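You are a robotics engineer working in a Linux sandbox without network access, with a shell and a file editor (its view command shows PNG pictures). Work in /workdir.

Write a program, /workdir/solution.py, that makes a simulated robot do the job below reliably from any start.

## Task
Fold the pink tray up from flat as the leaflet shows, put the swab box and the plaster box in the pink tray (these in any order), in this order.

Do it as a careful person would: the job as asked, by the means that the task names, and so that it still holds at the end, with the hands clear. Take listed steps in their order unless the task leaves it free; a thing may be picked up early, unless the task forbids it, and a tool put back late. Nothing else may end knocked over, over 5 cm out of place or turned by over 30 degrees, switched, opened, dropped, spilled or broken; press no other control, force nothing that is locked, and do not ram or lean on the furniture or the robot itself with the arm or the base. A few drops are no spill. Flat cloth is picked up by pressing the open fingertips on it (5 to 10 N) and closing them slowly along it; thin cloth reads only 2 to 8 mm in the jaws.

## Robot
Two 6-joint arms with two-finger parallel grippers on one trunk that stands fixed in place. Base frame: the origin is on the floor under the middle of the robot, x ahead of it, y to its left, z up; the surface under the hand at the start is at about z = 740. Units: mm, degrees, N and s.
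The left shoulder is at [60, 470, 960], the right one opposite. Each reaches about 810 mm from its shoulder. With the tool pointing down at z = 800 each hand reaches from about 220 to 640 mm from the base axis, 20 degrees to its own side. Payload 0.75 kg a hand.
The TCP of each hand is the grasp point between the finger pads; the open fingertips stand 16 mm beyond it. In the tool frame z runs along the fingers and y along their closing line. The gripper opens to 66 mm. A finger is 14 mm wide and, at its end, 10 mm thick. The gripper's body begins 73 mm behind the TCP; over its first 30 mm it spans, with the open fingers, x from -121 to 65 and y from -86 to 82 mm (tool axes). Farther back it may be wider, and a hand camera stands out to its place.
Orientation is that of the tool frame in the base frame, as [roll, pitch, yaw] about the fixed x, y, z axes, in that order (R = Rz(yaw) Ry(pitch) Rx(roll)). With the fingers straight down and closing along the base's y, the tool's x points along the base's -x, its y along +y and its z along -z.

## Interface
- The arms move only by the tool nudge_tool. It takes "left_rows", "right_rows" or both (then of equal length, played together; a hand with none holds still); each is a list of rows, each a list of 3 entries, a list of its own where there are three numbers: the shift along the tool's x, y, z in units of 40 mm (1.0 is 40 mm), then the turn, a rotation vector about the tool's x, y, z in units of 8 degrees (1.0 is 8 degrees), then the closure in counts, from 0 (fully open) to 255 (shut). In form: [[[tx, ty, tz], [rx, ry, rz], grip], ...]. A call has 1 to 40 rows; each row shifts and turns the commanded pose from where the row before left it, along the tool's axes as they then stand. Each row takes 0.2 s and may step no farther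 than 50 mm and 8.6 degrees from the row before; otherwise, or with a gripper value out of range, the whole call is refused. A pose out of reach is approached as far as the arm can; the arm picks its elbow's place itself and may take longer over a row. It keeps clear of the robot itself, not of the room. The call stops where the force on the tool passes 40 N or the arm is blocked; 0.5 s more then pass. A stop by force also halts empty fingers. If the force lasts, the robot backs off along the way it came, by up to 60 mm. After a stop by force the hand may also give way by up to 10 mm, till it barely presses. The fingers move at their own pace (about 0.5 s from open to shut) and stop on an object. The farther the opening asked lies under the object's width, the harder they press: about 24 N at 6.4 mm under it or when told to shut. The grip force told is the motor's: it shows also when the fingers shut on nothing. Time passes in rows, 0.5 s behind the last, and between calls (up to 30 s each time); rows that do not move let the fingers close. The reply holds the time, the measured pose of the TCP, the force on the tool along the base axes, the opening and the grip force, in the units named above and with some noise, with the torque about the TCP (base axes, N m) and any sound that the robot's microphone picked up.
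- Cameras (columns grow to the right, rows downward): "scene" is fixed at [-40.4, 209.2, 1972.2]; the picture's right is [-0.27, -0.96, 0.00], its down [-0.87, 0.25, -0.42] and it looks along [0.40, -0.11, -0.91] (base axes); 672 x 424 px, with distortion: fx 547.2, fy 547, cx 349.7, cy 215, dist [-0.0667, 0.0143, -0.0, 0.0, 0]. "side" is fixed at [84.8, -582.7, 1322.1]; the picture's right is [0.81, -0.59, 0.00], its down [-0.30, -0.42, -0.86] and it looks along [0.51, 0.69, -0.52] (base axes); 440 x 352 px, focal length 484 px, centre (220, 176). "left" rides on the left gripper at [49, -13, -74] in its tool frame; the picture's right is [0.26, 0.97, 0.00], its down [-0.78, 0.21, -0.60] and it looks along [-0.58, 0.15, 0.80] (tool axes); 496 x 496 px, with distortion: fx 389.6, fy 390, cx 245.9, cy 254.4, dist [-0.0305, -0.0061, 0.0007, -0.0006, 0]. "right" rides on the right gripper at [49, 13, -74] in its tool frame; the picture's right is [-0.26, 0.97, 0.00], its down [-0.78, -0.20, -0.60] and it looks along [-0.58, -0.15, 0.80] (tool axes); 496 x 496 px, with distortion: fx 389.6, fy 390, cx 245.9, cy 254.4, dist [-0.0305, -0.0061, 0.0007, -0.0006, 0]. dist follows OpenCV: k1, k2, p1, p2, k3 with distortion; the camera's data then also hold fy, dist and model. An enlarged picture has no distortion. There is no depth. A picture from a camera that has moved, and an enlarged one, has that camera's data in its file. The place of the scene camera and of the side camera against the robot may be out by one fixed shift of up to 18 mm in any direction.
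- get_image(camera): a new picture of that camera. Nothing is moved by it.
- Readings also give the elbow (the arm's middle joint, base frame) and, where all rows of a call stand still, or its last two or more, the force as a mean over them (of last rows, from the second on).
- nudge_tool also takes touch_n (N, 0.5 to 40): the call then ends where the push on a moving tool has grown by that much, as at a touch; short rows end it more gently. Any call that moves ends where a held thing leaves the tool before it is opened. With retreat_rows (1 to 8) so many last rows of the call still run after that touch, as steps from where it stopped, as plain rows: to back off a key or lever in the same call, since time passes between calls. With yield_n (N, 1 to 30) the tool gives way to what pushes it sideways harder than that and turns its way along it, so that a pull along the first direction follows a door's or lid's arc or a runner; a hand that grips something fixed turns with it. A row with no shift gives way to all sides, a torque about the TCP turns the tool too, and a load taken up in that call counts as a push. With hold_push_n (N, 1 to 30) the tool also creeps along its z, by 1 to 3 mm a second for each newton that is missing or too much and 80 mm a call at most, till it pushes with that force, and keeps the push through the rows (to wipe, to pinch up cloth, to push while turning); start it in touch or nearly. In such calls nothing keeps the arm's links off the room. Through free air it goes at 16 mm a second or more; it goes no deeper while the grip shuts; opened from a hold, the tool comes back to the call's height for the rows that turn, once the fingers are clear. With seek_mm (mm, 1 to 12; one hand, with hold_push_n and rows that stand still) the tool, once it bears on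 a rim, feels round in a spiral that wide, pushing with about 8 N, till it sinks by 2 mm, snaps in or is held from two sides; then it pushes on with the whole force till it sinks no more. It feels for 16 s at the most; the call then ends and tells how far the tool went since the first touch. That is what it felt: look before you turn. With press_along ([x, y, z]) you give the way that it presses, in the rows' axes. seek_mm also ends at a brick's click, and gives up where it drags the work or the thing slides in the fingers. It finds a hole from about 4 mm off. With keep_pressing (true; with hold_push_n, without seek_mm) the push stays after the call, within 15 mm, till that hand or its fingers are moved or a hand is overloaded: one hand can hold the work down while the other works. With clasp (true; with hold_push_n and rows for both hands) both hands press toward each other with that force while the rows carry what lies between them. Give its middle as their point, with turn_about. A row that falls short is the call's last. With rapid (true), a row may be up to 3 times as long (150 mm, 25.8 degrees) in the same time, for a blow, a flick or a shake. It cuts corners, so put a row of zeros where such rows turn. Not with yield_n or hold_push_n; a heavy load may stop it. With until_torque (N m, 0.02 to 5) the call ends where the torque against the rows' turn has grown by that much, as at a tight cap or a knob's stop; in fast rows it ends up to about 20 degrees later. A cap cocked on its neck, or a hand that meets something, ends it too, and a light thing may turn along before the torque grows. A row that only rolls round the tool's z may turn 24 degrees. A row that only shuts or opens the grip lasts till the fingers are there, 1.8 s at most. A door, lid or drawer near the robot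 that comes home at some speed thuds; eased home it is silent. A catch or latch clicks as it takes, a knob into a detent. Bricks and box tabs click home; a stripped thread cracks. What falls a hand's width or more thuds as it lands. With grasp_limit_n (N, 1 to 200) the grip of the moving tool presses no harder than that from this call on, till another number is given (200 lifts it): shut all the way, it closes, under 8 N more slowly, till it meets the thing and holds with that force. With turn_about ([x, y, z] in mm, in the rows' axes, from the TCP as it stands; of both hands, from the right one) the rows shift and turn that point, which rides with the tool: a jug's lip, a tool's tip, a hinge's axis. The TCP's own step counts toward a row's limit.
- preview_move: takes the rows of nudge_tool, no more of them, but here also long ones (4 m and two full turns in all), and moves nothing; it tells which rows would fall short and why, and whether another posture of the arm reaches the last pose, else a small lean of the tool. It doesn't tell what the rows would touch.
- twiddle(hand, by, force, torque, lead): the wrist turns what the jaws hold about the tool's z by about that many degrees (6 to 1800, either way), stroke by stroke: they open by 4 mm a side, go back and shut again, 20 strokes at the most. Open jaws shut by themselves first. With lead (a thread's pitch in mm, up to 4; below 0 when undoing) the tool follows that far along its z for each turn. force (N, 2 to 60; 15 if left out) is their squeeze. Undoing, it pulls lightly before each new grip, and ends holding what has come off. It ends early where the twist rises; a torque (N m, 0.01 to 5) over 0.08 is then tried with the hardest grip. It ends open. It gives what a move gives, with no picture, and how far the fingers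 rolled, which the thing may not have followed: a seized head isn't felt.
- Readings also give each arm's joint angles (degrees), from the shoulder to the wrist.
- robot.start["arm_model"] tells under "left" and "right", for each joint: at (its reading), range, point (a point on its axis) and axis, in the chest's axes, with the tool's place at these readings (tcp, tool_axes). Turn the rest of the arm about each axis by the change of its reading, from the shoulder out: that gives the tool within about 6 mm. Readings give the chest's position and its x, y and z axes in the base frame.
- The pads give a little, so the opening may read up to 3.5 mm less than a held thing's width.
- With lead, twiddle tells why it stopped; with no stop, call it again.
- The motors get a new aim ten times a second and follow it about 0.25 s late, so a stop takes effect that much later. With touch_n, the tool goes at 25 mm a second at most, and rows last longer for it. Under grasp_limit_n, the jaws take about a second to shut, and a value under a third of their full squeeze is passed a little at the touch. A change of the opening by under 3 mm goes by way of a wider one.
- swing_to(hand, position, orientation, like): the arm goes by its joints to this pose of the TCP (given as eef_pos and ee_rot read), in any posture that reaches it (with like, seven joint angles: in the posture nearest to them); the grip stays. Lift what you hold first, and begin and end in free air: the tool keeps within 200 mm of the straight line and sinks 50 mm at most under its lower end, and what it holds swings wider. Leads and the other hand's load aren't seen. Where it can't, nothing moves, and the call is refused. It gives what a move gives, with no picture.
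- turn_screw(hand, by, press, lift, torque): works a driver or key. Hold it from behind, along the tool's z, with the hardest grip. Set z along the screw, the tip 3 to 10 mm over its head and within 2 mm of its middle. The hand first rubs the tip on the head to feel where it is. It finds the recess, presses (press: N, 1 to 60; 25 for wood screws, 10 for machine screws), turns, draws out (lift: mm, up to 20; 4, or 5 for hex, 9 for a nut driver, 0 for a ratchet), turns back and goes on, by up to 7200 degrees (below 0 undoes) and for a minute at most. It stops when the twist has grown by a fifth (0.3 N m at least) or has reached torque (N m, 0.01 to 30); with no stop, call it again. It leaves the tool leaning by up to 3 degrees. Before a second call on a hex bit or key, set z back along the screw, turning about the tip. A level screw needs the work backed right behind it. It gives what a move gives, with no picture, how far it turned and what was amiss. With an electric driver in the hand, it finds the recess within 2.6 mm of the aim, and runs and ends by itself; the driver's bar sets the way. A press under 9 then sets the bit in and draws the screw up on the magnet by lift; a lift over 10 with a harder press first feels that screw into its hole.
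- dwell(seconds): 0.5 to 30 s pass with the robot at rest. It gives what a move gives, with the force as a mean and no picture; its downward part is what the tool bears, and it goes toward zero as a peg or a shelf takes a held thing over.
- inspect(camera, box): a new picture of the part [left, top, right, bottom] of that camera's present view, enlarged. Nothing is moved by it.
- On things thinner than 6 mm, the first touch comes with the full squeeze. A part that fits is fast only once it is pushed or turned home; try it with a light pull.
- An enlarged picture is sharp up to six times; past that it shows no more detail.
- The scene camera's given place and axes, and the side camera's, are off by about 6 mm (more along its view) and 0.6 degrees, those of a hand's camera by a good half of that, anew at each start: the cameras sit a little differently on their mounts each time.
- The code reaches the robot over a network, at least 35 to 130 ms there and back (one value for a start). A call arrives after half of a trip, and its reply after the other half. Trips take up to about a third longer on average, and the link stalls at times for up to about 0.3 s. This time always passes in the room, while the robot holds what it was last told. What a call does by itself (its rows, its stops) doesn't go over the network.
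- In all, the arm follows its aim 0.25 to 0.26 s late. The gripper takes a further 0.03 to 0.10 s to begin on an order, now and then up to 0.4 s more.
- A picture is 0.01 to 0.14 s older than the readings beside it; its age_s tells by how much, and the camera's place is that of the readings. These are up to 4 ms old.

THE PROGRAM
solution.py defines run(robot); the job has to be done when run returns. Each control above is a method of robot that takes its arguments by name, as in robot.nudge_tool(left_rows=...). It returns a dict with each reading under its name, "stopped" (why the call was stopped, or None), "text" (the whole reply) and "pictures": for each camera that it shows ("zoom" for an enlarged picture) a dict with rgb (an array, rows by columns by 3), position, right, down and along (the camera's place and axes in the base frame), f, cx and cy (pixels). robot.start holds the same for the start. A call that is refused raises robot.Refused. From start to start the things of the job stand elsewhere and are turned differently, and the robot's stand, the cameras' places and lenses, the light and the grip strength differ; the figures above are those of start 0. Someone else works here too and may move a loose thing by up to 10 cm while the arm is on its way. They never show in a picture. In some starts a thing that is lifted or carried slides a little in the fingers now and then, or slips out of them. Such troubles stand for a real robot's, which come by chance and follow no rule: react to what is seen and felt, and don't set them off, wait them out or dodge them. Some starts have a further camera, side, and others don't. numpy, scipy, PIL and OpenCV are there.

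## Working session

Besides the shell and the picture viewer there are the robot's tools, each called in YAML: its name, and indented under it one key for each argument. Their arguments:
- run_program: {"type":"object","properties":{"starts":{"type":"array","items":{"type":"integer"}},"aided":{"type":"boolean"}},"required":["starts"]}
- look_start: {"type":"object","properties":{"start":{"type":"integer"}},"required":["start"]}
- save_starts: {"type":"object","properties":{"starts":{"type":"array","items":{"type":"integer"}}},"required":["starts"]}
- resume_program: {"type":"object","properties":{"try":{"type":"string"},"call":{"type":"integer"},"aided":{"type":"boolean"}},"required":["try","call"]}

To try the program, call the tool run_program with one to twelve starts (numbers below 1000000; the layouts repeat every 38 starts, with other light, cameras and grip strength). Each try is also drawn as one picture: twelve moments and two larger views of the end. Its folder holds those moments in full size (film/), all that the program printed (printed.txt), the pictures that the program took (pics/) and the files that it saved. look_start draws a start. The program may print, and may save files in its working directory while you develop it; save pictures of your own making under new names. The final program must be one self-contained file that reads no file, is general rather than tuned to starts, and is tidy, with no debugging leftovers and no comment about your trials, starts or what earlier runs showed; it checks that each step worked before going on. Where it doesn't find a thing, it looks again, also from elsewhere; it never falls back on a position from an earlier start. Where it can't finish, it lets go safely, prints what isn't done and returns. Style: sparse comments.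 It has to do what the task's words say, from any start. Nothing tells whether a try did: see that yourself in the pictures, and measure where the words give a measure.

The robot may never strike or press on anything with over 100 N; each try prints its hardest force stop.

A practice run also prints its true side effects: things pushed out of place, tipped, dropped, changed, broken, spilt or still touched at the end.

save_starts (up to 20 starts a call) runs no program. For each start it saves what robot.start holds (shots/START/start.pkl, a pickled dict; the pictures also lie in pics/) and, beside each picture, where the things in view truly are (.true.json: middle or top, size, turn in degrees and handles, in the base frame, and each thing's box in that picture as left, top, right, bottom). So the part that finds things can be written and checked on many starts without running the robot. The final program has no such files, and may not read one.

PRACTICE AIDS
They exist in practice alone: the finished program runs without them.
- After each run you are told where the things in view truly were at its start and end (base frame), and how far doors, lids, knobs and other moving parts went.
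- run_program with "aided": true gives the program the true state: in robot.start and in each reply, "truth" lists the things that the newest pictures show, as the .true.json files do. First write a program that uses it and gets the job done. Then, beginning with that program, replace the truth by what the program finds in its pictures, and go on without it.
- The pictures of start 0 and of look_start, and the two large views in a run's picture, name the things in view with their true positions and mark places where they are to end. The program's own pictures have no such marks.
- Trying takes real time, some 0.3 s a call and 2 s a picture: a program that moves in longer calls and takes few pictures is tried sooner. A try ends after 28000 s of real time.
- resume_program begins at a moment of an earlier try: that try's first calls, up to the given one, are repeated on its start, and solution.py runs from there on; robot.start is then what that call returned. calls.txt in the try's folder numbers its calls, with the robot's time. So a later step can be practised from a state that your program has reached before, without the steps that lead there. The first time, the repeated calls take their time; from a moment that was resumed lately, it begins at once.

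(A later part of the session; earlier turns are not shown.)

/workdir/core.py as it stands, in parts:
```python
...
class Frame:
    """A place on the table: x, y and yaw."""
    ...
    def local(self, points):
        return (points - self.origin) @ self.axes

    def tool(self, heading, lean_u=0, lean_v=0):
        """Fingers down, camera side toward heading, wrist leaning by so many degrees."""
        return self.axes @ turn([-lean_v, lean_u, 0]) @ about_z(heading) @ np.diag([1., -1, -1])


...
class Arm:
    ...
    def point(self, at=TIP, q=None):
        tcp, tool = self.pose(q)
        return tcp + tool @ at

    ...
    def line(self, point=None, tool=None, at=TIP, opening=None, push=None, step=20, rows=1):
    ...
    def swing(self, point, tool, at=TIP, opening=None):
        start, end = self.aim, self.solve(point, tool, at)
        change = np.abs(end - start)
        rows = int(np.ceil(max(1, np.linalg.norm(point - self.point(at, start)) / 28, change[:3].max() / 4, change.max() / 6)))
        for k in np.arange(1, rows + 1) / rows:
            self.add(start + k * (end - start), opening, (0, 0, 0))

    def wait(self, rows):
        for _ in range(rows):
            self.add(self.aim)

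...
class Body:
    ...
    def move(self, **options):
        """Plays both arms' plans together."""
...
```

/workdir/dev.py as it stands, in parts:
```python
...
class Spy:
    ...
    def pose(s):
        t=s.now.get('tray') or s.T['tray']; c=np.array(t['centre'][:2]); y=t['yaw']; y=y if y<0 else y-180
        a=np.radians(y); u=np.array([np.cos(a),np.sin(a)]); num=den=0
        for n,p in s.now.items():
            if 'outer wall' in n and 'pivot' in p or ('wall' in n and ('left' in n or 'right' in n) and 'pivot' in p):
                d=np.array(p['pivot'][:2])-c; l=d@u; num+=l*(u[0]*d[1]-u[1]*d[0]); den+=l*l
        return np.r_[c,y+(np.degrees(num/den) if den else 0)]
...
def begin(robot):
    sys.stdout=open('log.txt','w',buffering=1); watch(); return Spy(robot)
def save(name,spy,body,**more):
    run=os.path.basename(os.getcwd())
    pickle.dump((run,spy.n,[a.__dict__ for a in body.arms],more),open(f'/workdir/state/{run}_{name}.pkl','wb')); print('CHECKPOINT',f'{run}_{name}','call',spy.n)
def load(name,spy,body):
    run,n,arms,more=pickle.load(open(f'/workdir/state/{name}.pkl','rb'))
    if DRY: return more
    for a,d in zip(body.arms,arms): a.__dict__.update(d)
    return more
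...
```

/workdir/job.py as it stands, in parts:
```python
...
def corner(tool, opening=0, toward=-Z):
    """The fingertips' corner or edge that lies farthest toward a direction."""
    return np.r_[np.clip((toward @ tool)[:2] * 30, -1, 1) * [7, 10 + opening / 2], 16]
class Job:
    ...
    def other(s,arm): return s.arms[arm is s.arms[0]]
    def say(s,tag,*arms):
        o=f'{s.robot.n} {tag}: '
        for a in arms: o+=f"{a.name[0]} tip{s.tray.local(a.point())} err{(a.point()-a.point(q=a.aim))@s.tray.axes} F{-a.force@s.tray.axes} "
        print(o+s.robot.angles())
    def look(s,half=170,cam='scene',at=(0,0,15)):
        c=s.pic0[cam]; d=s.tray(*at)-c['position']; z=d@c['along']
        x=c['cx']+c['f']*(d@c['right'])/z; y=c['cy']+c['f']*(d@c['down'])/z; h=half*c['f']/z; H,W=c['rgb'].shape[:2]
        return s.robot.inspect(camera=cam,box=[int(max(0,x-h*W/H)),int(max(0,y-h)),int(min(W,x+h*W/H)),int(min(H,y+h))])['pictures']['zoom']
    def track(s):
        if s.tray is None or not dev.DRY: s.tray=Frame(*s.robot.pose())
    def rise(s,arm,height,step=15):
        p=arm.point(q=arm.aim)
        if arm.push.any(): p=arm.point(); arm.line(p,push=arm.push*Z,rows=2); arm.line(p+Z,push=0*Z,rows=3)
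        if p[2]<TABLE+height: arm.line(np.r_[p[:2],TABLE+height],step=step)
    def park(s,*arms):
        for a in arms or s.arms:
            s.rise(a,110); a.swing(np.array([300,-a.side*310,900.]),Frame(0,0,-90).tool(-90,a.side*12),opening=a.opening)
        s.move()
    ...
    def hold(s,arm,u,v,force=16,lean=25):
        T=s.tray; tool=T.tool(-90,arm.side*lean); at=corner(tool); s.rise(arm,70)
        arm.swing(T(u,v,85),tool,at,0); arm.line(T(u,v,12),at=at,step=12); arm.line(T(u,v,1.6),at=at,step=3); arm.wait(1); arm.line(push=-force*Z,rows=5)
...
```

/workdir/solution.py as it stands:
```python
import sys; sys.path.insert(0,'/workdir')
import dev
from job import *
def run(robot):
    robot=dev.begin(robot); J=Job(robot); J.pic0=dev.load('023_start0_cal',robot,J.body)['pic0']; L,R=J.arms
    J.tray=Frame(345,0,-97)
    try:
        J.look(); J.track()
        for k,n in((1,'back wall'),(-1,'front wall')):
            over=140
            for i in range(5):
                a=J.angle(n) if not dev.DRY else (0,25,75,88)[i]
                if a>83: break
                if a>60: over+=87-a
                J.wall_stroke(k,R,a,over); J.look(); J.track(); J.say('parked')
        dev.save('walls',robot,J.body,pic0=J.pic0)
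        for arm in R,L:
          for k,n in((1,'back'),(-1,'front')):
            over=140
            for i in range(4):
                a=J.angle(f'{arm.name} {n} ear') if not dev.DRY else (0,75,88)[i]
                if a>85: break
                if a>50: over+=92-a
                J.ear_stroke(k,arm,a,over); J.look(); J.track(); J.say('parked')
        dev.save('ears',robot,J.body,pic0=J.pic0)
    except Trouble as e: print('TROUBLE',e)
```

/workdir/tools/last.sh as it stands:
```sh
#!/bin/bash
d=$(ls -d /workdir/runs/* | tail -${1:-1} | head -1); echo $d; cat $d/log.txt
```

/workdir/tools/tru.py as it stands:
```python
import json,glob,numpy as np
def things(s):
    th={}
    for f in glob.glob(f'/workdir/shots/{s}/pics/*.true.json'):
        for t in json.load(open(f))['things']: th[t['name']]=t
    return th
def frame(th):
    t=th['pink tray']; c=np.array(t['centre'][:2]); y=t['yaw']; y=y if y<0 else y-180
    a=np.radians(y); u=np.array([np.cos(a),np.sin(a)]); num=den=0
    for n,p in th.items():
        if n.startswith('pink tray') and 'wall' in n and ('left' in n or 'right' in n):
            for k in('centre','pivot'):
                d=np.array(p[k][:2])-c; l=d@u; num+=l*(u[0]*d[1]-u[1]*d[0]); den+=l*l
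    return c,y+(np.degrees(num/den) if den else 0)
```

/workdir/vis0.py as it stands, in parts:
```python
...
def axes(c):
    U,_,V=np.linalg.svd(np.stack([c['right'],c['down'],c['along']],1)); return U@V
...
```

resume_program:
  try: "023_start0"
  call: 39
  aided: true

```text
start 0: the program crashed; ended at 67 s after 1 calls; force stops 0; side effects: none; picture: runs/025_start0/film.png
truly, at the start (base frame, mm): pink tray middle [391.0, 92.0, 741.0], turned -112.0 degrees; swab box middle [544.0, 10.0, 758.0], turned 144.0 degrees; pink tray inside top [394.0, 90.0, 742.0], turned -112.0 degrees; plaster box middle [542.0, -135.0, 758.0], turned -24.0 degrees; sale burst middle [479.0, 375.0, 812.0], turned -90.0 degrees; pink tray left inner wall middle [454.0, 245.0, 741.0], turned to 0.0 degrees (shut 90.0, open 0.0); pink tray left wall top middle [444.0, 221.0, 741.0], turned to 0.0 degrees (shut 90.0, open 0.0); pink tray left outer wall middle [434.0, 197.0, 741.0], turned to 0.0 degrees (shut 90.0, open 0.0); pink tray left front ear middle [358.0, 230.0, 741.0], turned to 0.0 degrees (shut 90.0, open 0.0); pink tray left back ear middle [511.0, 166.0, 741.0], turned to 0.0 degrees (shut 90.0, open 0.0); figure two tile middle [286.0, 403.0, 776.0], turned -90.0 degrees; pink tray front wall middle [312.0, 124.0, 741.0], turned to 0.0 degrees (shut 90.0, open 0.0); pink tray right inner wall middle [327.0, -62.0, 741.0], turned to 0.0 degrees (shut 90.0, open 0.0); pink tray back wall middle [469.0, 59.0, 741.0], turned to -0.0 degrees (shut 90.0, open 0.0); pink tray right wall top middle [337.0, -38.0, 741.0], turned to 0.0 degrees (shut 90.0, open 0.0); pink tray right outer wall middle [347.0, -14.0, 741.0], turned to 0.0 degrees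 (shut 90.0, open 0.0)
truly, at the end (base frame, mm): pink tray middle [345.0, 4.0, 741.0], turned -97.0 degrees; swab box middle [544.0, 10.0, 758.0], turned 144.0 degrees; pink tray inside top [349.0, 4.0, 742.0], turned -97.0 degrees; plaster box middle [542.0, -135.0, 758.0], turned -24.0 degrees; figure two tile middle [286.0, 403.0, 776.0], turned -90.0 degrees; black travel pack middle [427.0, -370.0, 776.0], turned 94.0 degrees; yellow lane ticket middle [287.0, -452.0, 766.0], turned -90.0 degrees; sale burst middle [479.0, 375.0, 812.0], turned -90.0 degrees; figure seven tile middle [286.0, 470.0, 776.0], turned -90.0 degrees; pink tray right inner wall middle [326.0, -160.0, 741.0], turned to 0.1 degrees (shut 90.0, open 0.0); pink tray left inner wall middle [365.0, 169.0, 741.0], turned to 0.1 degrees (shut 90.0, open 0.0); yellow travel pack middle [422.0, -485.0, 776.0], turned -85.0 degrees; pink tray left wall top middle [362.0, 144.0, 741.0], turned to 0.2 degrees (shut 90.0, open 0.0); pink tray right wall top middle [329.0, -135.0, 741.0], turned to 0.9 degrees (shut 90.0, open 0.0); pink tray left front ear middle [276.0, 128.0, 741.0], turned to 0.2 degrees (shut 90.0, open 0.0); black lane ticket middle [287.0, -527.0, 766.0], turned -90.0 degrees
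truly, parts that move: pink tray left inner wall turns from 90 (shut) to 0 (open) degrees: 0 at the start, 0 to 0.1 on the way, 0.1 at the end; pink tray left wall top turns from 90 (shut) to 0 (open) degrees: 0 at the start, 0 to 0.2 on the way, 0.2 at the end; pink tray left outer wall turns from 90 (shut) to 0 (open) degrees: 0 at the start, 0 to 0 on the way, 0 at the end; pink tray left front ear turns from 90 (shut) to 0 (open) degrees: 0 at the start, 0 to 0.2 on the way, 0.2 at the end; pink tray left back ear turns from 90 (shut) to 0 (open) degrees: 0 at the start, 0 to 0 on the way, 0 at the end; pink tray front wall turns from 90 (shut) to 0 (open) degrees: 0 at the start, 0 to 0 on the way, 0 at the end; pink tray right inner wall turns from 90 (shut) to 0 (open) degrees: 0 at the start, 0 to 0.1 on the way, 0.1 at the end; pink tray back wall turns from 90 (shut) to 0 (open) degrees: -0 at the start, -0 to -0 on the way, -0 at the end
Traceback (most recent call last):
  File "solution.py", line 12, in run
    a=J.angle(n) if not dev.DRY else (0,25,75,88)[i]
      ~~~~~~~^^^
  File "/workdir/job.py", line 54, in angle
    def angle(s,name): return s.robot.T[name]['now']
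                              ~~~~~~~~~^^^^^^
KeyError: 'back wall'
```

```bash
cd /workdir && tools/last.sh | cut -c1-230
```

```text
/workdir/runs/025_start0
```

```bash
cd /workdir && sed -i "s/    def angle(s,name): return s.robot.T\[name\]\['now'\]/    def angle(s,name):\n        if name not in s.robot.now: print('  (stale)',name)\n        return s.robot.T.get(name,{}).get('now',0)/" job.py && python tools/dry.py 0 2>&1 | tail -1
```

```text
dry run ended;
```

resume_program:
  try: "023_start0"
  call: 39
  aided: true

```text
start 0: the program ran to its end; ended at 210 s after 49 calls; force stops 0; side effects: st tray is still touched; picture: runs/026_start0/film.png
truly, at the start (base frame, mm): pink tray middle [391.0, 92.0, 741.0], turned -112.0 degrees; swab box middle [544.0, 10.0, 758.0], turned 144.0 degrees; pink tray inside top [394.0, 90.0, 742.0], turned -112.0 degrees; plaster box middle [542.0, -135.0, 758.0], turned -24.0 degrees; sale burst middle [479.0, 375.0, 812.0], turned -90.0 degrees; pink tray left inner wall middle [454.0, 245.0, 741.0], turned to 0.0 degrees (shut 90.0, open 0.0); pink tray left wall top middle [444.0, 221.0, 741.0], turned to 0.0 degrees (shut 90.0, open 0.0); pink tray left outer wall middle [434.0, 197.0, 741.0], turned to 0.0 degrees (shut 90.0, open 0.0); pink tray left front ear middle [358.0, 230.0, 741.0], turned to 0.0 degrees (shut 90.0, open 0.0); pink tray left back ear middle [511.0, 166.0, 741.0], turned to 0.0 degrees (shut 90.0, open 0.0); figure two tile middle [286.0, 403.0, 776.0], turned -90.0 degrees; pink tray front wall middle [312.0, 124.0, 741.0], turned to 0.0 degrees (shut 90.0, open 0.0); pink tray right inner wall middle [327.0, -62.0, 741.0], turned to 0.0 degrees (shut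 90.0, open 0.0); pink tray back wall middle [469.0, 59.0, 741.0], turned to -0.0 degrees (shut 90.0, open 0.0); pink tray right wall top middle [337.0, -38.0, 741.0], turned to 0.0 degrees (shut 90.0, open 0.0); pink tray right outer wall middle [347.0, -14.0, 741.0], turned to 0.0 degrees (shut 90.0, open 0.0)
truly, at the end (base frame, mm): pink tray middle [333.0, 2.0, 741.0], turned -105.0 degrees; swab box middle [544.0, 10.0, 758.0], turned 144.0 degrees; pink tray inside top [337.0, 1.0, 742.0], turned -105.0 degrees; plaster box middle [542.0, -135.0, 758.0], turned -24.0 degrees; pink tray front wall middle [252.0, 24.0, 741.0], turned to 0.2 degrees (shut 90.0, open 0.0); pink tray left outer wall middle [364.0, 112.0, 741.0], turned to 0.1 degrees (shut 90.0, open 0.0); pink tray back wall middle [415.0, -20.0, 741.0], turned to 0.2 degrees (shut 90.0, open 0.0); pink tray left back ear middle [444.0, 91.0, 741.0], turned to 0.1 degrees (shut 90.0, open 0.0); pink tray left wall top middle [370.0, 137.0, 741.0], turned to 0.1 degrees (shut 90.0, open 0.0); pink tray right front ear middle [223.0, -87.0, 741.0], turned to 0.0 degrees (shut 90.0, open 0.0); pink tray left inner wall middle [377.0, 162.0, 741.0], turned to 0.1 degrees (shut 90.0, open 0.0); pink tray left front ear middle [284.0, 135.0, 741.0], turned to 0.1 degrees (shut 90.0, open 0.0); pink tray right outer wall middle [303.0, -109.0, 741.0], turned to 0.1 degrees (shut 90.0, open 0.0); pink tray right wall top middle [296.0, -133.0, 741.0], turned to 0.7 degrees (shut 90.0, open 0.0); pink tray right back ear middle [383.0, -131.0, 741.0], turned to 0.3 degrees (shut 90.0, open 0.0); pink tray right inner wall middle [290.0, -158.0, 742.0], turned to 0.1 degrees (shut 90.0, open 0.0)
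truly, parts that move: pink tray left inner wall turns from 90 (shut) to 0 (open) degrees: 0 at the start, 0 to 0.1 on the way, 0.1 at the end; pink tray left wall top turns from 90 (shut) to 0 (open) degrees: 0 at the start, 0 to 0.2 on the way, 0.1 at the end; pink tray left outer wall turns from 90 (shut) to 0 (open) degrees: 0 at the start, 0 to 0.1 on the way, 0.1 at the end; pink tray left front ear turns from 90 (shut) to 0 (open) degrees: 0 at the start, 0 to 0.2 on the way, 0.1 at the end; pink tray left back ear turns from 90 (shut) to 0 (open) degrees: 0 at the start, 0 to 0.1 on the way, 0.1 at the end; pink tray front wall turns from 90 (shut) to 0 (open) degrees: 0 at the start, 0 to 0.2 on the way, 0.2 at the end; pink tray right inner wall turns from 90 (shut) to 0 (open) degrees: 0 at the start, 0 to 0.1 on the way, 0.1 at the end; pink tray back wall turns from 90 (shut) to 0 (open) degrees: -0 at the start, -0 to 0.3 on the way, 0.2 at the end
```

```bash
cd /workdir && tools/last.sh | cut -c1-230
```

```text
/workdir/runs/026_start0
  (stale) back wall
3 held: l tip[-41.8 -35.1   4.9] err[-0.8 -0.1 -0.9] F[ -4.4  -2.8 -16.9] r tip[ 34.6 119.9  70.1] err[ 2.6 -3.3 -5.6] F[-3.8  3.2 -0.6] [346.    4.  -96.7] z0 t0 | 
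4 down: r tip[ 32.9 120.9   2.4] err[0.8 0.7 2.2] F[ -2.4  -0.5 -17. ] [346.    4.  -96.7] z0 t0 | 
5 preload: r tip[ 32.9 120.5   3.1] err[0.8 5.4 2.9] F[ 3.1 -9.1 -3.6] [346.    4.  -96.7] z0 t0 | 
6 lift 5: r tip[ 31.7 114.9   3.1] err[-0.4 -0.1 -1.2] F[  7.2 -10.9  -0.8] [345.    4.  -96.9] z0 t0 | 
7 lift 50: r tip[34.  90.8 24.7] err[  2.   -7.6 -11.6] F[ 6.  -3.9  1.8] [343.    3.  -98.4] z0 t0 | 
8 free: r tip[ 34.3 109.5  66.5] err[ 2.2 -2.9 -8.5] F[ 0.1 -0.1  2.1] l tip[-41.9 -35.8   5. ] err[-1.  -0.9 -0.9] F[ -2.1  -2.  -18.1] [343.    3.  -98.4] z0 t0 | 
10 parked: [342.    4.  -98.3] z0 t0 | 
  (stale) back wall
12 held: l tip[-41.1 -34.5   5.2] err[-0.2  0.5 -0.7] F[ -6.   -3.7 -15.8] r tip[ 34.5 122.5  72.1] err[ 2.5 -0.7 -3.6] F[-6.   4.9  0.6] [342.    3.  -98.2] z0 t0 | 
13 down: r tip[ 32.2 121.7   2.4] err[0.2 1.5 2.2] F[ -1.   -2.2 -14.8] [342.    4.  -98.2] z0 t0 | 
14 preload: r tip[ 31.7 119.9   3.1] err[-0.4  4.7  2.9] F[ 3.8 -9.2 -2.4] [342.    4.  -98.2] z0 t0 | 
15 lift 5.0: r tip[ 31.9 114.    3.2] err[-0.1 -1.  -1.1] F[ 4.7 -9.1  2.3] [342.    4.  -98.6] z0 t0 | 
16 lift 50.0: r tip[35.4 92.1 24.5] err[  3.3  -6.2 -11.8] F[ 6.5 -3.8  0.8] [340.    3.  -99.8] z0 t0 | 
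17 free: r tip[ 35.4 110.8  66.4] err[ 3.3 -1.6 -8.6] F[-0.4  0.2  2.6] l tip[-41.1 -35.2   5. ] err[-0.2 -0.3 -0.9] F[ -1.3  -0.4 -17.9] [340.    3.  -99.8] z0 t0 | 
19 parked: [339.    4.  -99.7] z0 t0 | 
  (stale) back wall
21 held: l tip[-42.2 -33.2   5.1] err[-1.3  1.7 -0.7] F[ -3.9  -2.8 -15.7] r tip[ 34.  121.7  72.3] err[ 2.  -1.5 -3.4] F[-5.7  4.1  0.1] [340.    3.  -99.8] z0 t0 | 
22 down: r tip[ 31.9 122.4   2.6] err[-0.2  2.3  2.4] F[  1.1  -1.7 -13.1] [340.    3.  -99.7] z0 t0 | 
23 preload: r tip[ 31.2 121.    3.2] err[-0.8  5.8  3. ] F[ 2.8 -8.7 -3.7] [340.    3.  -99.7] z0 t0 | 
24 lift 5.0: r tip[ 31.1 115.2   3.3] err[-1.   0.1 -1. ] F[ 8.4 -9.8  0.6] [ 340.     2.  -100.2] z0 t0 | 
25 lift 50.0: r tip[35.7 89.7 24.8] err[  3.6  -8.6 -11.5] F[ 7.  -4.6  1.2] [ 337.     2.  -101.5] z0 t0 | 
26 free: r tip[ 35.1 111.2  65.3] err[ 3.  -1.2 -9.7] F[-0.5  0.4  2.3] l tip[-42.3 -34.3   5.1] err[-1.3  0.7 -0.7] F[ -2.3  -1.5 -16.8] [ 337.     2.  -101.5] z0 t0 | 
28 parked: [ 337.     3.  -101.3] z0 t0 | 
  (stale) back wall
30 held: l tip[-43.2 -32.1   5.2] err[-2.2  2.9 -0.6] F[ -2.4  -1.2 -16.8] r tip[ 35.  120.4  74.3] err[ 3.  -2.8 -1.4] F[-6.4  3.2  0.4] [ 338.     1.  -101.7] z0 t0 | 
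31 down: r tip[ 32.6 121.9   2.5] err[0.5 1.7 2.3] F[ -1.4  -0.7 -15.1] [ 338.     1.  -101.7] z0 t0 | 
32 preload: r tip[ 32.4 121.7   2.9] err[0.3 6.5 2.7] F[ 1.7 -9.6 -4.6] [ 338.     1.  -101.7] z0 t0 | 
33 lift 5.0: r tip[ 34.6 114.2   3.1] err[ 2.6 -0.8 -1.2] F[ 0.6 -5.9  2.3] [ 337.     1.  -102.4] z0 t0 | 
34 lift 50.0: r tip[36.  90.8 26.2] err[  4.   -7.5 -10.2] F[ 6.4 -3.1  1.6] [ 335.     0.  -103.5] z0 t0 | 
35 free: r tip[ 35.6 110.8  67.3] err[ 3.5 -1.6 -7.7] F[-0.8  0.   1.9] l tip[-42.7 -32.8   5. ] err[-1.8  2.2 -0.8] F[ -0.1  -0.1 -18.3] [ 335.     0.  -103.5] z0 t0 | 
37 parked: [ 335.     2.  -103.6] z0 t0 | 
  (stale) back wall
39 held: l tip[-42.3 -33.7   5. ] err[-1.4  1.2 -0.9] F[ -5.3  -4.9 -16.7] r tip[ 33.1 122.5  72.7] err[ 1.  -0.7 -3. ] F[-5.9  3.6  0.2] [ 336.     1.  -103.6] z0 t0 | 
40 down: r tip[ 31.3 122.8   2.5] err[-0.8  2.6  2.3] F[-5.6  1.9 -8. ] [ 335.     2.  -103.6] z0 t0 | 
41 preload: r tip[ 31.  122.7   2.9] err[-1.1  7.5  2.7] F[  4.5 -10.6  -6.4] [ 335.     2.  -103.6] z0 t0 | 
42 lift 5.1: r tip[ 32.5 114.5   2.9] err[ 0.4 -0.5 -1.4] F[ 8.2 -8.8 -0.2] [ 335.     2.  -103.9] z0 t0 | 
43 lift 50.0: r tip[36.  91.7 24.1] err[  3.9  -6.7 -12.2] F[ 5.  -3.3  2.1] [ 333.     2.  -105.1] z0 t0 | 
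44 free: r tip[ 37.  111.7  66. ] err[ 4.9 -0.7 -9. ] F[-1.2  0.3  2.2] l tip[-42.8 -35.    4.9] err[-1.9 -0.  -0.9] F[ -1.3   1.2 -17.3] [ 333.     2.  -105.1] z0 t0 | 
46 parked: [ 333.     3.  -105.1] z0 t0 | 
  (stale) front wall
48 held: l tip[-43.8  35.9   5.3] err[-2.9  0.9 -0.6] F[ -1.5  -2.6 -17.1] r tip[  33.8 -121.3   74.2] err[ 1.8  1.9 -1.5] F[-4.  -0.4  0.3] [ 333.     2.  -105.3] z0 t0 | 
TEXT 49 right hand out of reach, approached as far as the arm can: row 4 (row 4: the arm would meet the robot's body; short by 8.0 mm and 0.0 degrees) None
TROUBLE a move was cut short (out of reach)
```

```bash
cd /workdir && ls runs/026_start0/film | head -20; python - <<'E'
from PIL import Image
import numpy as np
a=Image.open('runs/023_start0/pics/032_right.png').convert('RGB'); b=Image.open('runs/023_start0/pics/069_zoom.png').convert('RGB')
g=lambda i:Image.fromarray((255*(np.array(i)/255.)**.55).astype(np.uint8))
a=g(a).resize((740,740)); b=g(b); print(b.size)
M=Image.new('RGB',(740+b.width,740)); M.paste(a,(0,0)); M.paste(b,(740,0)); M.save('view/a.png')
E
```

```text
00_65s.png
01_80s.png
02_86s.png
03_99s.png
04_107s.png
05_120s.png
06_131s.png
07_153s.png
08_161s.png
09_183s.png
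10_194s.png
11_210s.png
(440, 352)
```

View /workdir/view/a.png

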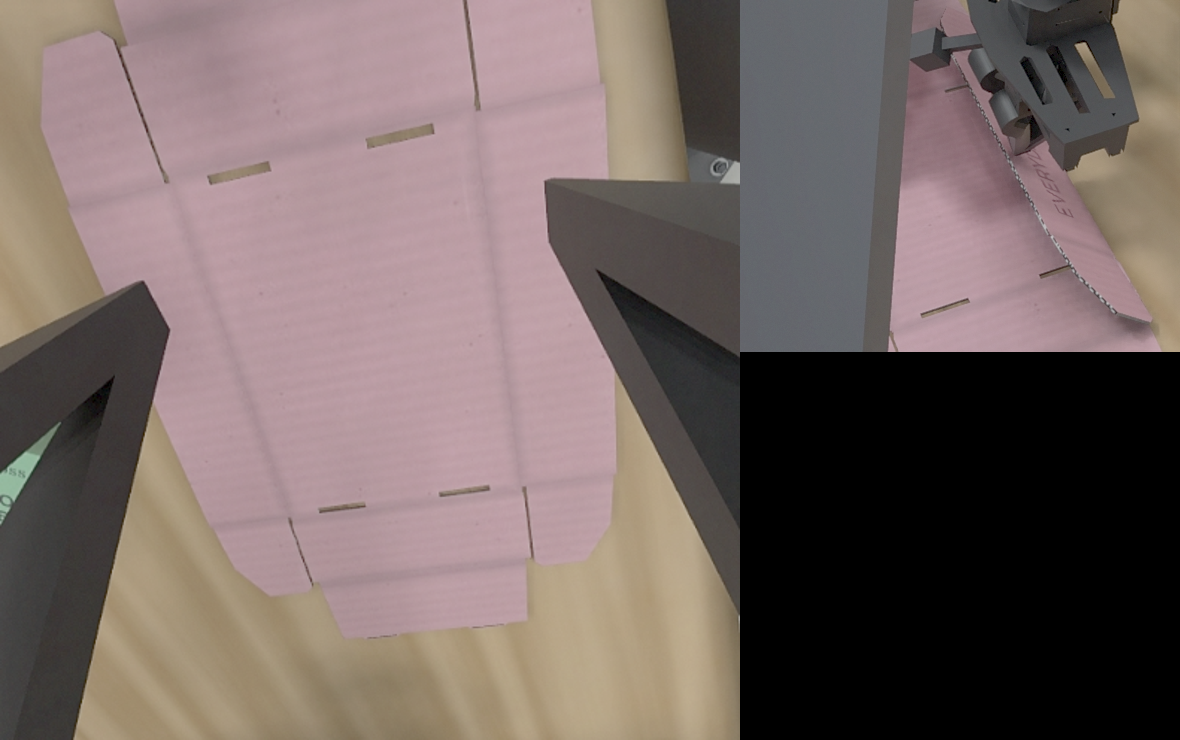

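View /workdir/view/a.png

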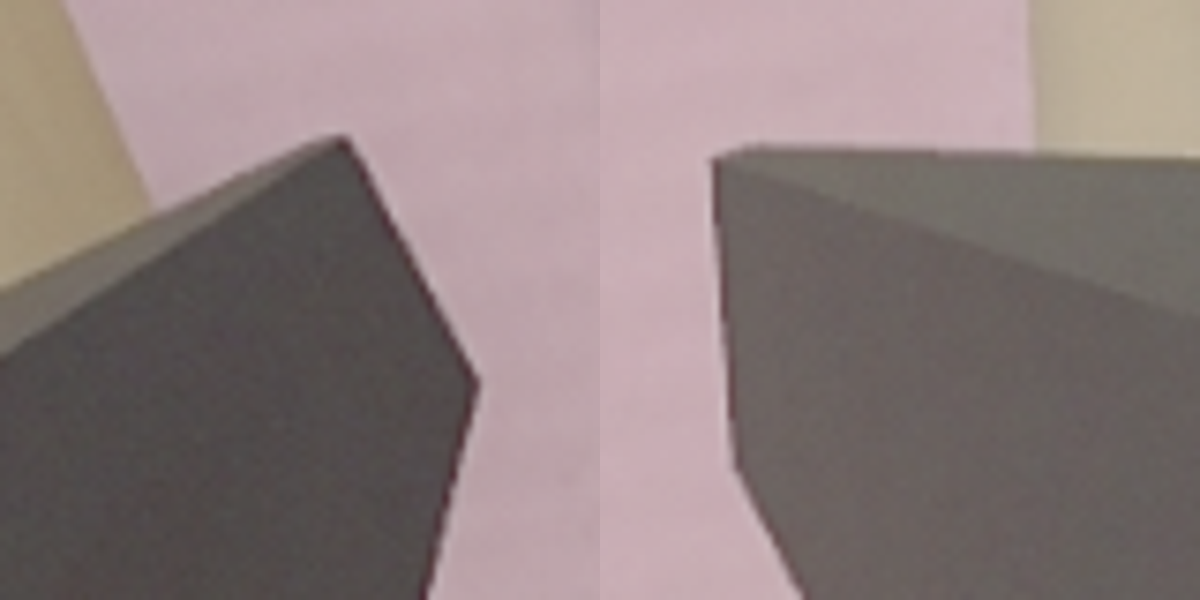

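```bash
cd /workdir && cat > solution.py <<'E'
import sys; sys.path.insert(0,'/workdir')
import dev
from job import *
def run(robot):
    robot=dev.begin(robot); J=Job(robot); J.pic0=dev.load('023_start0_cal',robot,J.body)['pic0']; L,R=J.arms; s=J; arm=R
    J.tray=Frame(345,0,-97)
    try:
        J.look(); J.track(); T=J.tray
        s.hold(L,-45,-20,24); s.move()
        for face,head,opening,leans in(('side+',-90,0,(0,8)),('outer',-180,0,(0,6,12)),('pad',-180,66,(2.5,6))):
          first=True
          for lean in leans:
           for lu in (0,12):
            for P in (6,12):
              J.track(); T=J.tray; out=T.axes[:,1]; tool=T.tool(head,lu,lean); u=35
              at=corner(tool,0,-out-Z*.5+T.axes[:,0]*(lu>0))
              if face=='pad': at=at*[1,0,1]+np.sign((out@tool)[1])*33*Y
              low=(corner(tool,opening)-at)@tool[2]
              e=T(u,108.2,-low)
              if first: s.rise(arm,70); arm.swing(e+8*out+70*Z,tool,at,opening); first=False
              arm.line(e+7*out+10*Z,tool,at,step=12); arm.line(e+5*out-.5*Z,at=at,step=3); arm.wait(1); s.move()
              z0=arm.point(at)[2]-e[2]; o=f'{face} lean{lean} lu{lu} P{P} z0={z0:.1f}: '
              arm.line(e-.5*Z,at=at,step=2,push=-P*out); arm.wait(1)
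              for h in range(0,16,2):
                  arm.line(e+h*Z,at=at,rows=2); s.move(); d=T.local(arm.point(at))-T.local(e); a=robot.now.get('back wall',{}).get('now',-9)
                  o+=f'[{d[1]:.0f} {d[2]-z0:.1f} F{arm.force@out:.0f} a{a:.1f}] '
                  if a>2 or d[2]-z0>5: break
              print(o,robot.pose()-T.pose)
              arm.line(e+9*out+12*Z,at=at,push=0*Z,step=4); s.move()
              if robot.now.get('back wall',{}).get('now',0)>.8:
                  arm.line(e-8*out+14*Z,at=at,step=6); arm.line(e-8*out,at=at,step=4,push=-5*Z); arm.line(e-8*out+14*Z,at=at,step=6,push=0*Z); arm.line(e+9*out+12*Z,at=at); s.move(); s.say('flattened')
    except Trouble as e: print('TROUBLE',e)
E
python tools/dry.py 0 2>&1 | tail -4
```

```text
call 18: hands 15 plate 100
call 19: hands 18 plate 100
dry run ended; TROUBLE the right hand cannot reach its work [44. 70. 27.  6. 87. 50.]
```

resume_program:
  try: "023_start0"
  call: 39
  aided: true

```text
start 0: the program ran to its end; ended at 334 s after 210 calls; force stops 0; side effects: st tray is still touched; st tray back is still touched; picture: runs/027_start0/film.png
truly, at the start (base frame, mm): pink tray middle [391.0, 92.0, 741.0], turned -112.0 degrees; swab box middle [544.0, 10.0, 758.0], turned 144.0 degrees; pink tray inside top [394.0, 90.0, 742.0], turned -112.0 degrees; plaster box middle [542.0, -135.0, 758.0], turned -24.0 degrees; sale burst middle [479.0, 375.0, 812.0], turned -90.0 degrees; pink tray left inner wall middle [454.0, 245.0, 741.0], turned to 0.0 degrees (shut 90.0, open 0.0); pink tray left wall top middle [444.0, 221.0, 741.0], turned to 0.0 degrees (shut 90.0, open 0.0); pink tray left outer wall middle [434.0, 197.0, 741.0], turned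 to 0.0 degrees (shut 90.0, open 0.0); pink tray left front ear middle [358.0, 230.0, 741.0], turned to 0.0 degrees (shut 90.0, open 0.0); pink tray left back ear middle [511.0, 166.0, 741.0], turned to 0.0 degrees (shut 90.0, open 0.0); figure two tile middle [286.0, 403.0, 776.0], turned -90.0 degrees; pink tray front wall middle [312.0, 124.0, 741.0], turned to 0.0 degrees (shut 90.0, open 0.0); pink tray right inner wall middle [327.0, -62.0, 741.0], turned to 0.0 degrees (shut 90.0, open 0.0); pink tray back wall middle [469.0, 59.0, 741.0], turned to -0.0 degrees (shut 90.0, open 0.0); pink tray right wall top middle [337.0, -38.0, 741.0], turned to 0.0 degrees (shut 90.0, open 0.0); pink tray right outer wall middle [347.0, -14.0, 741.0], turned to 0.0 degrees (shut 90.0, open 0.0)
truly, at the end (base frame, mm): pink tray middle [315.0, 6.0, 741.0], turned -122.0 degrees; swab box middle [544.0, 10.0, 758.0], turned 144.0 degrees; pink tray inside top [318.0, 4.0, 742.0], turned -122.0 degrees; plaster box middle [542.0, -135.0, 758.0], turned -24.0 degrees; pink tray back wall middle [387.0, -38.0, 741.0], turned to 0.0 degrees (shut 90.0, open 0.0); pink tray left outer wall middle [375.0, 103.0, 741.0], turned to 0.3 degrees (shut 90.0, open 0.0); pink tray front wall middle [243.0, 50.0, 741.0], turned to 0.3 degrees (shut 90.0, open 0.0); pink tray right back ear middle [325.0, -136.0, 741.0], turned to 0.5 degrees (shut 90.0, open 0.0); pink tray left wall top middle [388.0, 125.0, 741.0], turned to 0.1 degrees (shut 90.0, open 0.0); pink tray left front ear middle [304.0, 147.0, 741.0], turned to 0.3 degrees (shut 90.0, open 0.0); pink tray right outer wall middle [255.0, -92.0, 741.0], turned to 0.4 degrees (shut 90.0, open 0.0); pink tray left back ear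 middle [446.0, 60.0, 741.0], turned to 0.6 degrees (shut 90.0, open 0.0); pink tray left inner wall middle [401.0, 147.0, 741.0], turned to 0.0 degrees (shut 90.0, open 0.0); pink tray right wall top middle [241.0, -114.0, 741.0], turned to 0.4 degrees (shut 90.0, open 0.0); pink tray right inner wall middle [228.0, -135.0, 742.0], turned to 0.1 degrees (shut 90.0, open 0.0); pink tray right front ear middle [184.0, -49.0, 741.0], turned to 0.0 degrees (shut 90.0, open 0.0)
truly, parts that move: pink tray left inner wall turns from 90 (shut) to 0 (open) degrees: 0 at the start, 0 to 0.1 on the way, 0 at the end; pink tray left wall top turns from 90 (shut) to 0 (open) degrees: 0 at the start, 0 to 0.2 on the way, 0.1 at the end; pink tray left outer wall turns from 90 (shut) to 0 (open) degrees: 0 at the start, 0 to 0.3 on the way, 0.3 at the end; pink tray left front ear turns from 90 (shut) to 0 (open) degrees: 0 at the start, 0 to 0.3 on the way, 0.3 at the end; pink tray left back ear turns from 90 (shut) to 0 (open) degrees: 0 at the start, 0 to 0.6 on the way, 0.6 at the end; pink tray front wall turns from 90 (shut) to 0 (open) degrees: 0 at the start, 0 to 0.3 on the way, 0.3 at the end; pink tray right inner wall turns from 90 (shut) to 0 (open) degrees: 0 at the start, 0 to 0.1 on the way, 0.1 at the end; pink tray back wall turns from 90 (shut) to 0 (open) degrees: -0 at the start, -0.1 to 3.4 on the way, 0 at the end
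```

```bash
cd /workdir && tools/last.sh | cut -c1-260
```

```text
/workdir/runs/027_start0
side+ lean0 lu0 P6 z0=2.1: [-0 0.3 F9 a0.2] [-1 0.4 F7 a0.3] [-2 0.4 F7 a0.1] [-2 0.9 F10 a0.2] [-3 1.3 F7 a0.3] [-3 1.6 F8 a0.3] [-4 1.8 F7 a0.3] [-4 2.3 F7 a0.3]  [-3. -1. -2.]
side+ lean0 lu0 P12 z0=2.1: [-1 0.4 F13 a0.3] [-5 0.3 F6 a0.0] [-7 0.4 F14 a-0.0] [-7 0.4 F13 a0.0] [-8 0.6 F8 a0.2] [-10 1.5 F7 a0.1] [-11 2.0 F8 a0.3] [-26 3.3 F-0 a-0.0]  [-7.  0. -5.]
side+ lean0 lu12 P6 z0=1.6: [4 0.5 F10 a-0.0] [-1 0.5 F9 a0.1] [-2 0.6 F11 a0.1] [-1 0.6 F10 a0.1] [-2 1.3 F10 a0.5] [-4 1.8 F8 a0.3] [-4 3.8 F9 a2.5]  [-1.   0.  -0.8]
side+ lean0 lu12 P12 z0=1.5: [0 0.3 F10 a0.7] [-0 0.5 F13 a0.7] [-1 0.8 F14 a0.7] [-4 0.8 F11 a0.6] [-5 0.9 F12 a0.6] [-5 1.9 F11 a1.1] [-7 3.1 F11 a1.5] [-24 4.5 F2 a0.7]  [-4.   0.  -3.4]
side+ lean8 lu0 P6 z0=1.5: [-0 0.6 F6 a0.8] [-1 0.8 F8 a0.8] [-1 0.9 F11 a0.8] [-1 1.0 F8 a0.8] [-9 2.2 F3 a-0.0] [-11 3.0 F3 a-0.0] [-14 3.4 F-1 a-0.0] [-15 4.2 F1 a-0.0]  [-1.   0.  -0.7]
side+ lean8 lu0 P12 z0=1.7: [-4 0.7 F9 a-0.1] [-12 2.2 F5 a-0.0] [-23 3.0 F1 a-0.0] [-24 3.3 F2 a-0.0] [-24 3.4 F2 a-0.0] [-25 3.6 F1 a-0.0] [-26 4.0 F2 a-0.0] [-26 4.4 F1 a-0.0]  [0. 0. 0.]
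side+ lean8 lu12 P6 z0=1.1: [7 0.2 F7 a0.0] [-2 0.8 F6 a-0.0] [-5 1.4 F5 a-0.0] [-9 2.3 F3 a-0.0] [-11 2.5 F3 a-0.0] [-12 3.0 F2 a-0.0] [-14 3.3 F2 a-0.0] [-14 4.3 F1 a-0.0]  [0. 0. 0.]
side+ lean8 lu12 P12 z0=1.4: [-1 0.1 F10 a0.0] [-8 1.5 F7 a-0.0] [-15 2.4 F5 a-0.0] [-18 2.6 F5 a-0.0] [-21 2.9 F5 a-0.0] [-23 3.0 F3 a-0.0] [-24 3.2 F2 a-0.0] [-24 4.6 F3 a-0.0]  [ 0.   0.  -0.1]
outer lean0 lu0 P6 z0=2.0: [6 0.1 F9 a0.0] [-1 0.5 F8 a0.0] [-2 0.6 F7 a0.2] [-3 0.5 F8 a0.0] [-3 1.3 F8 a1.2] [-3 3.0 F7 a3.4]  [-1.   0.  -1.4]
outer lean0 lu0 P12 z0=1.9: [-2 0.1 F12 a0.3] [-3 0.3 F10 a0.3] [-5 0.5 F12 a0.3] [-6 0.4 F11 a0.3] [-6 1.2 F10 a0.9] [-8 1.7 F10 a1.5] [-8 3.3 F9 a3.4]  [-4.   0.  -3.4]
outer lean0 lu12 P6 z0=1.8: [6 0.1 F9 a0.6] [-1 0.3 F7 a0.6] [-2 0.3 F8 a0.6] [-3 0.8 F8 a1.4] [-3 2.6 F7 a3.4]  [-1.   1.  -0.9]
outer lean0 lu12 P12 z0=1.8: [-2 0.1 F10 a0.4] [-4 0.3 F11 a0.4] [-5 0.8 F11 a0.4] [-6 0.6 F10 a0.4] [-6 2.9 F10 a3.1]  [-3.   0.  -2.8]
113 flattened: [ 320.     4.  -117.5] z0 t0 | 
outer lean6 lu0 P6 z0=1.7: [6 -0.1 F9 a0.0] [-4 0.7 F4 a-0.0] [-8 1.1 F4 a-0.0] [-10 1.8 F1 a-0.0] [-12 1.8 F2 a-0.0] [-13 3.2 F2 a-0.0] [-13 4.2 F1 a0.0] [-13 6.5 F0 a0.0]  [0. 0. 0.]
outer lean6 lu0 P12 z0=1.4: [-5 0.5 F8 a-0.1] [-8 0.7 F8 a-0.0] [-16 2.2 F5 a-0.0] [-19 2.6 F4 a-0.0] [-23 3.3 F1 a-0.0] [-24 3.4 F1 a-0.0] [-24 4.7 F-0 a-0.0] [-24 5.3 F0 a-0.0]  [-1.   0.  -0.3]
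outer lean6 lu12 P6 z0=1.2: [7 0.1 F10 a0.0] [-3 0.6 F4 a-0.0] [-7 1.5 F5 a-0.0] [-10 2.2 F2 a-0.0] [-11 2.3 F1 a-0.0] [-12 4.8 F0 a-0.0] [-12 5.1 F1 a-0.0]  [0. 0. 0.]
outer lean6 lu12 P12 z0=1.2: [-0 0.1 F10 a0.0] [-7 1.0 F8 a-0.0] [-17 2.4 F3 a-0.0] [-19 2.7 F2 a-0.0] [-21 3.1 F2 a-0.0] [-22 4.6 F2 a0.0] [-23 5.5 F2 a0.0]  [ 0.   0.  -0.3]
outer lean12 lu0 P6 z0=1.3: [7 0.2 F8 a0.0] [-11 1.2 F0 a0.0] [-11 1.2 F3 a-0.0] [-13 1.9 F-1 a-0.0] [-13 3.1 F-0 a-0.0] [-13 3.6 F-0 a-0.0] [-13 5.7 F1 a-0.0]  [0. 0. 0.]
outer lean12 lu0 P12 z0=1.3: [2 0.4 F12 a0.0] [-13 1.1 F5 a-0.0] [-17 2.4 F5 a-0.0] [-18 2.6 F5 a-0.0] [-23 3.4 F2 a-0.0] [-23 4.1 F2 a-0.0] [-24 6.0 F2 a-0.0]  [ 0.   1.  -0.2]
outer lean12 lu12 P6 z0=1.1: [7 0.1 F10 a-0.0] [-8 0.9 F0 a0.0] [-10 1.1 F2 a-0.0] [-11 1.4 F2 a-0.0] [-12 1.8 F2 a-0.0] [-14 2.1 F1 a-0.0] [-14 5.2 F0 a-0.0]  [0. 0. 0.]
outer lean12 lu12 P12 z0=1.2: [-1 0.3 F11 a0.0] [-11 0.8 F6 a-0.1] [-16 2.4 F3 a-0.0] [-20 2.9 F1 a-0.0] [-23 3.1 F1 a-0.0] [-23 3.3 F0 a-0.0] [-23 4.1 F1 a-0.0] [-23 6.6 F1 a-0.0]  [0. 0. 0.]
pad lean2.5 lu0 P6 z0=1.6: [8 0.1 F9 a0.0] [3 0.2 F7 a0.0] [-1 0.6 F6 a0.0] [-1 0.7 F6 a0.1] [-1 1.2 F7 a0.2] [-10 2.8 F0 a-0.0] [-11 3.1 F-1 a-0.0] [-11 5.7 F-0 a-0.0]  [-1.   0.  -0.3]
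pad lean2.5 lu0 P12 z0=1.6: [7 0.0 F13 a0.0] [-1 0.3 F10 a0.0] [-2 0.6 F10 a0.0] [-5 0.7 F8 a0.0] [-5 1.3 F9 a0.4] [-12 2.7 F1 a-0.0] [-23 5.0 F1 a-0.0]  [-3.   1.  -2.9]
TROUBLE the right hand cannot reach its work [ 52.  40.  91.   8.  35. 171.]
```

```bash
cd /workdir
cat > solution.py <<'E'
import sys; sys.path.insert(0,'/workdir')
import dev
from job import *
def run(robot):
    robot=dev.begin(robot); J=Job(robot); J.pic0=dev.load('023_start0_cal',robot,J.body)['pic0']; L,R=J.arms; s=J
    J.tray=Frame(345,0,-97)
    try:
      J.look(); J.track()
      for arm,name,o2,r,opening in((R,'back wall',(0,1),108.2,0),(L,'front wall',(0,-1),108.2,0),(R,'right inner wall',(1,0),188.8,50),(L,'back wall',(0,1),108.2,0),(R,'front wall',(0,-1),108.2,0)):
          T=J.tray; m=arm.side; H=s.other(arm); long=o2[0]==0
          tool=T.tool(-90+m*90,-m*15); at=corner(tool); h=(-m*15,-o2[1]*40) if long else (0,0)
          H.swing(T(*h,85),tool,at,0); H.line(T(*h,12),at=at,step=12); H.line(T(*h,1.6),at=at,step=3); H.wait(1); H.line(push=-22*Z,rows=6); s.move()
          first=True
          for lean,lu,P in((-3,12,6),(-7,12,6),(-12,12,6),(-3,22,6),(-3,12,3.5),(1,12,6)):
              J.track(); T=J.tray; out=T.axes@np.r_[o2,0]; o3=np.array(o2)
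              tool=T.tool(-90-m*90,m*lu,lean*o2[1]) if long else T.tool(-90,m*lean,-(lu-12))
              at=corner(tool,opening,-out*.5-Z); low=(corner(tool,opening)-at)@tool[2]
              e=T(*(o3*r+(m*35*long,0)),-low)
              if first: s.rise(arm,70); arm.swing(e+8*out+70*Z,tool,at,opening); first=False
              arm.line(e+7*out+10*Z,tool,at,step=12); arm.line(e+5*out-.5*Z,at=at,step=3); arm.wait(1); s.move()
              z0=arm.point(at)[2]-e[2]; o=f'{arm.name} {name} lean{lean} lu{lu} P{P} z0={z0:.1f}: '
              arm.line(e-.5*Z,at=at,step=2,push=-P*out); arm.wait(1); s.move(); o+=f'{(arm.point(at)-e)@out:.0f} F{arm.force@out:.0f}'
              for h in range(2,20,2):
                  arm.line(e+h*Z,at=at,rows=2); s.move(); d=arm.point(at)-e; a=robot.now.get(name,{}).get('now',-9)+(0 if long else sum(robot.now.get(arm.name+n,{}).get('now',0) for n in(' outer wall',' wall top')))
                  if a>2 or d[2]-z0>5: break
              print(o,f'h{h} [{d@out:.0f} {d[2]-z0:.1f} F{arm.force@out:.0f} a{a:.1f}]',robot.pose()-T.pose)
              arm.line(e+9*out+12*Z,at=at,push=0*Z,step=4); s.move()
              if robot.now.get(name,{}).get('now',0)>.8:
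                  arm.line(e-8*out+14*Z,at=at,step=6); arm.line(e-8*out,at=at,step=4,push=-5*Z); arm.line(e-8*out+14*Z,at=at,step=6,push=0*Z); arm.line(e+9*out+12*Z,at=at); s.move(); s.say('flattened')
          s.park()
    except Trouble as e: print('TROUBLE',e)
E
python tools/dry.py 0 2>&1 | awk 'NR%12==1' | tail -22
```

```text
call 52: hands 45 plate 6
call 78: hands 42 plate 4
call 168: hands 36 plate 15
call 182: hands 38 plate 4
```

resume_program:
  try: "023_start0"
  call: 39
  aided: true

```text
start 0: the program ran to its end; ended at 155 s after 51 calls; force stops 0; side effects: st tray is still touched; picture: runs/028_start0/film.png
truly, at the start (base frame, mm): pink tray middle [391.0, 92.0, 741.0], turned -112.0 degrees; swab box middle [544.0, 10.0, 758.0], turned 144.0 degrees; pink tray inside top [394.0, 90.0, 742.0], turned -112.0 degrees; plaster box middle [542.0, -135.0, 758.0], turned -24.0 degrees; sale burst middle [479.0, 375.0, 812.0], turned -90.0 degrees; pink tray left inner wall middle [454.0, 245.0, 741.0], turned to 0.0 degrees (shut 90.0, open 0.0); pink tray left wall top middle [444.0, 221.0, 741.0], turned to 0.0 degrees (shut 90.0, open 0.0); pink tray left outer wall middle [434.0, 197.0, 741.0], turned to 0.0 degrees (shut 90.0, open 0.0); pink tray left front ear middle [358.0, 230.0, 741.0], turned to 0.0 degrees (shut 90.0, open 0.0); pink tray left back ear middle [511.0, 166.0, 741.0], turned to 0.0 degrees (shut 90.0, open 0.0); figure two tile middle [286.0, 403.0, 776.0], turned -90.0 degrees; pink tray front wall middle [312.0, 124.0, 741.0], turned to 0.0 degrees (shut 90.0, open 0.0); pink tray right inner wall middle [327.0, -62.0, 741.0], turned to 0.0 degrees (shut 90.0, open 0.0); pink tray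 back wall middle [469.0, 59.0, 741.0], turned to -0.0 degrees (shut 90.0, open 0.0); pink tray right wall top middle [337.0, -38.0, 741.0], turned to 0.0 degrees (shut 90.0, open 0.0); pink tray right outer wall middle [347.0, -14.0, 741.0], turned to 0.0 degrees (shut 90.0, open 0.0)
truly, at the end (base frame, mm): pink tray middle [337.0, 1.0, 741.0], turned -103.0 degrees; swab box middle [544.0, 10.0, 758.0], turned 144.0 degrees; pink tray inside top [341.0, 0.0, 742.0], turned -103.0 degrees; plaster box middle [542.0, -135.0, 758.0], turned -24.0 degrees; pink tray back wall middle [419.0, -18.0, 741.0], turned to 0.2 degrees (shut 90.0, open 0.0); pink tray front wall middle [254.0, 20.0, 741.0], turned to 0.2 degrees (shut 90.0, open 0.0); pink tray left front ear middle [282.0, 132.0, 741.0], turned to 0.2 degrees (shut 90.0, open 0.0); pink tray right back ear middle [392.0, -129.0, 741.0], turned to 0.1 degrees (shut 90.0, open 0.0); pink tray right outer wall middle [311.0, -110.0, 741.0], turned to 0.0 degrees (shut 90.0, open 0.0); pink tray left back ear middle [443.0, 95.0, 741.0], turned to 0.1 degrees (shut 90.0, open 0.0); pink tray left outer wall middle [362.0, 113.0, 741.0], turned to 0.0 degrees (shut 90.0, open 0.0); pink tray right wall top middle [305.0, -135.0, 741.0], turned to 0.8 degrees (shut 90.0, open 0.0); pink tray right front ear middle [230.0, -92.0, 741.0], turned to 0.0 degrees (shut 90.0, open 0.0); pink tray left wall top middle [368.0, 138.0, 741.0], turned to 0.1 degrees (shut 90.0, open 0.0); pink tray right inner wall middle [300.0, -160.0, 741.0], turned to 0.1 degrees (shut 90.0, open 0.0); pink tray left inner wall middle [374.0, 163.0, 741.0], turned to 0.1 degrees (shut 90.0, open 0.0)
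truly, parts that move: pink tray left inner wall turns from 90 (shut) to 0 (open) degrees: 0 at the start, 0 to 0.1 on the way, 0.1 at the end; pink tray left wall top turns from 90 (shut) to 0 (open) degrees: 0 at the start, 0 to 0.2 on the way, 0.1 at the end; pink tray left outer wall turns from 90 (shut) to 0 (open) degrees: 0 at the start, 0 to 0.1 on the way, 0 at the end; pink tray left front ear turns from 90 (shut) to 0 (open) degrees: 0 at the start, 0 to 0.2 on the way, 0.2 at the end; pink tray left back ear turns from 90 (shut) to 0 (open) degrees: 0 at the start, 0 to 0.1 on the way, 0.1 at the end; pink tray front wall turns from 90 (shut) to 0 (open) degrees: 0 at the start, 0 to 0.2 on the way, 0.2 at the end; pink tray right inner wall turns from 90 (shut) to 0 (open) degrees: 0 at the start, 0 to 0.1 on the way, 0.1 at the end; pink tray back wall turns from 90 (shut) to 0 (open) degrees: -0 at the start, -0 to 4.2 on the way, 0.2 at the end
```

```bash
cd /workdir && tools/last.sh | cut -c1-200
```

```text
/workdir/runs/028_start0
right back wall lean-3 lu12 P6 z0=1.7: 5 F9 h12 [-5 3.6 F10 a4.2] [-2.   0.  -1.1]
right back wall lean-7 lu12 P6 z0=1.4: 8 F9 h12 [-5 2.2 F8 a2.5] [-3.  -2.  -1.6]
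right back wall lean-12 lu12 P6 z0=1.1: 7 F9 h8 [-3 2.3 F8 a2.8] [ 0.   0.  -0.3]
right back wall lean-3 lu22 P6 z0=1.3: 6 F8 h6 [-3 1.9 F9 a2.1] [-1. -1. -1.]
right back wall lean-3 lu12 P3.5 z0=1.5: 5 F8 h8 [-2 2.5 F7 a3.0] [-1.   0.  -0.5]
right back wall lean1 lu12 P6 z0=1.6: 3 F9 h10 [-4 3.5 F8 a3.7] [-2.  -1.  -1.3]
TEXT 51 left hand out of reach, approached as far as the arm can: row 25 (row 25: the arm would meet the robot's body; short by 8.0 mm and 0.0 degrees) None
TROUBLE a move was cut short (out of reach)
```

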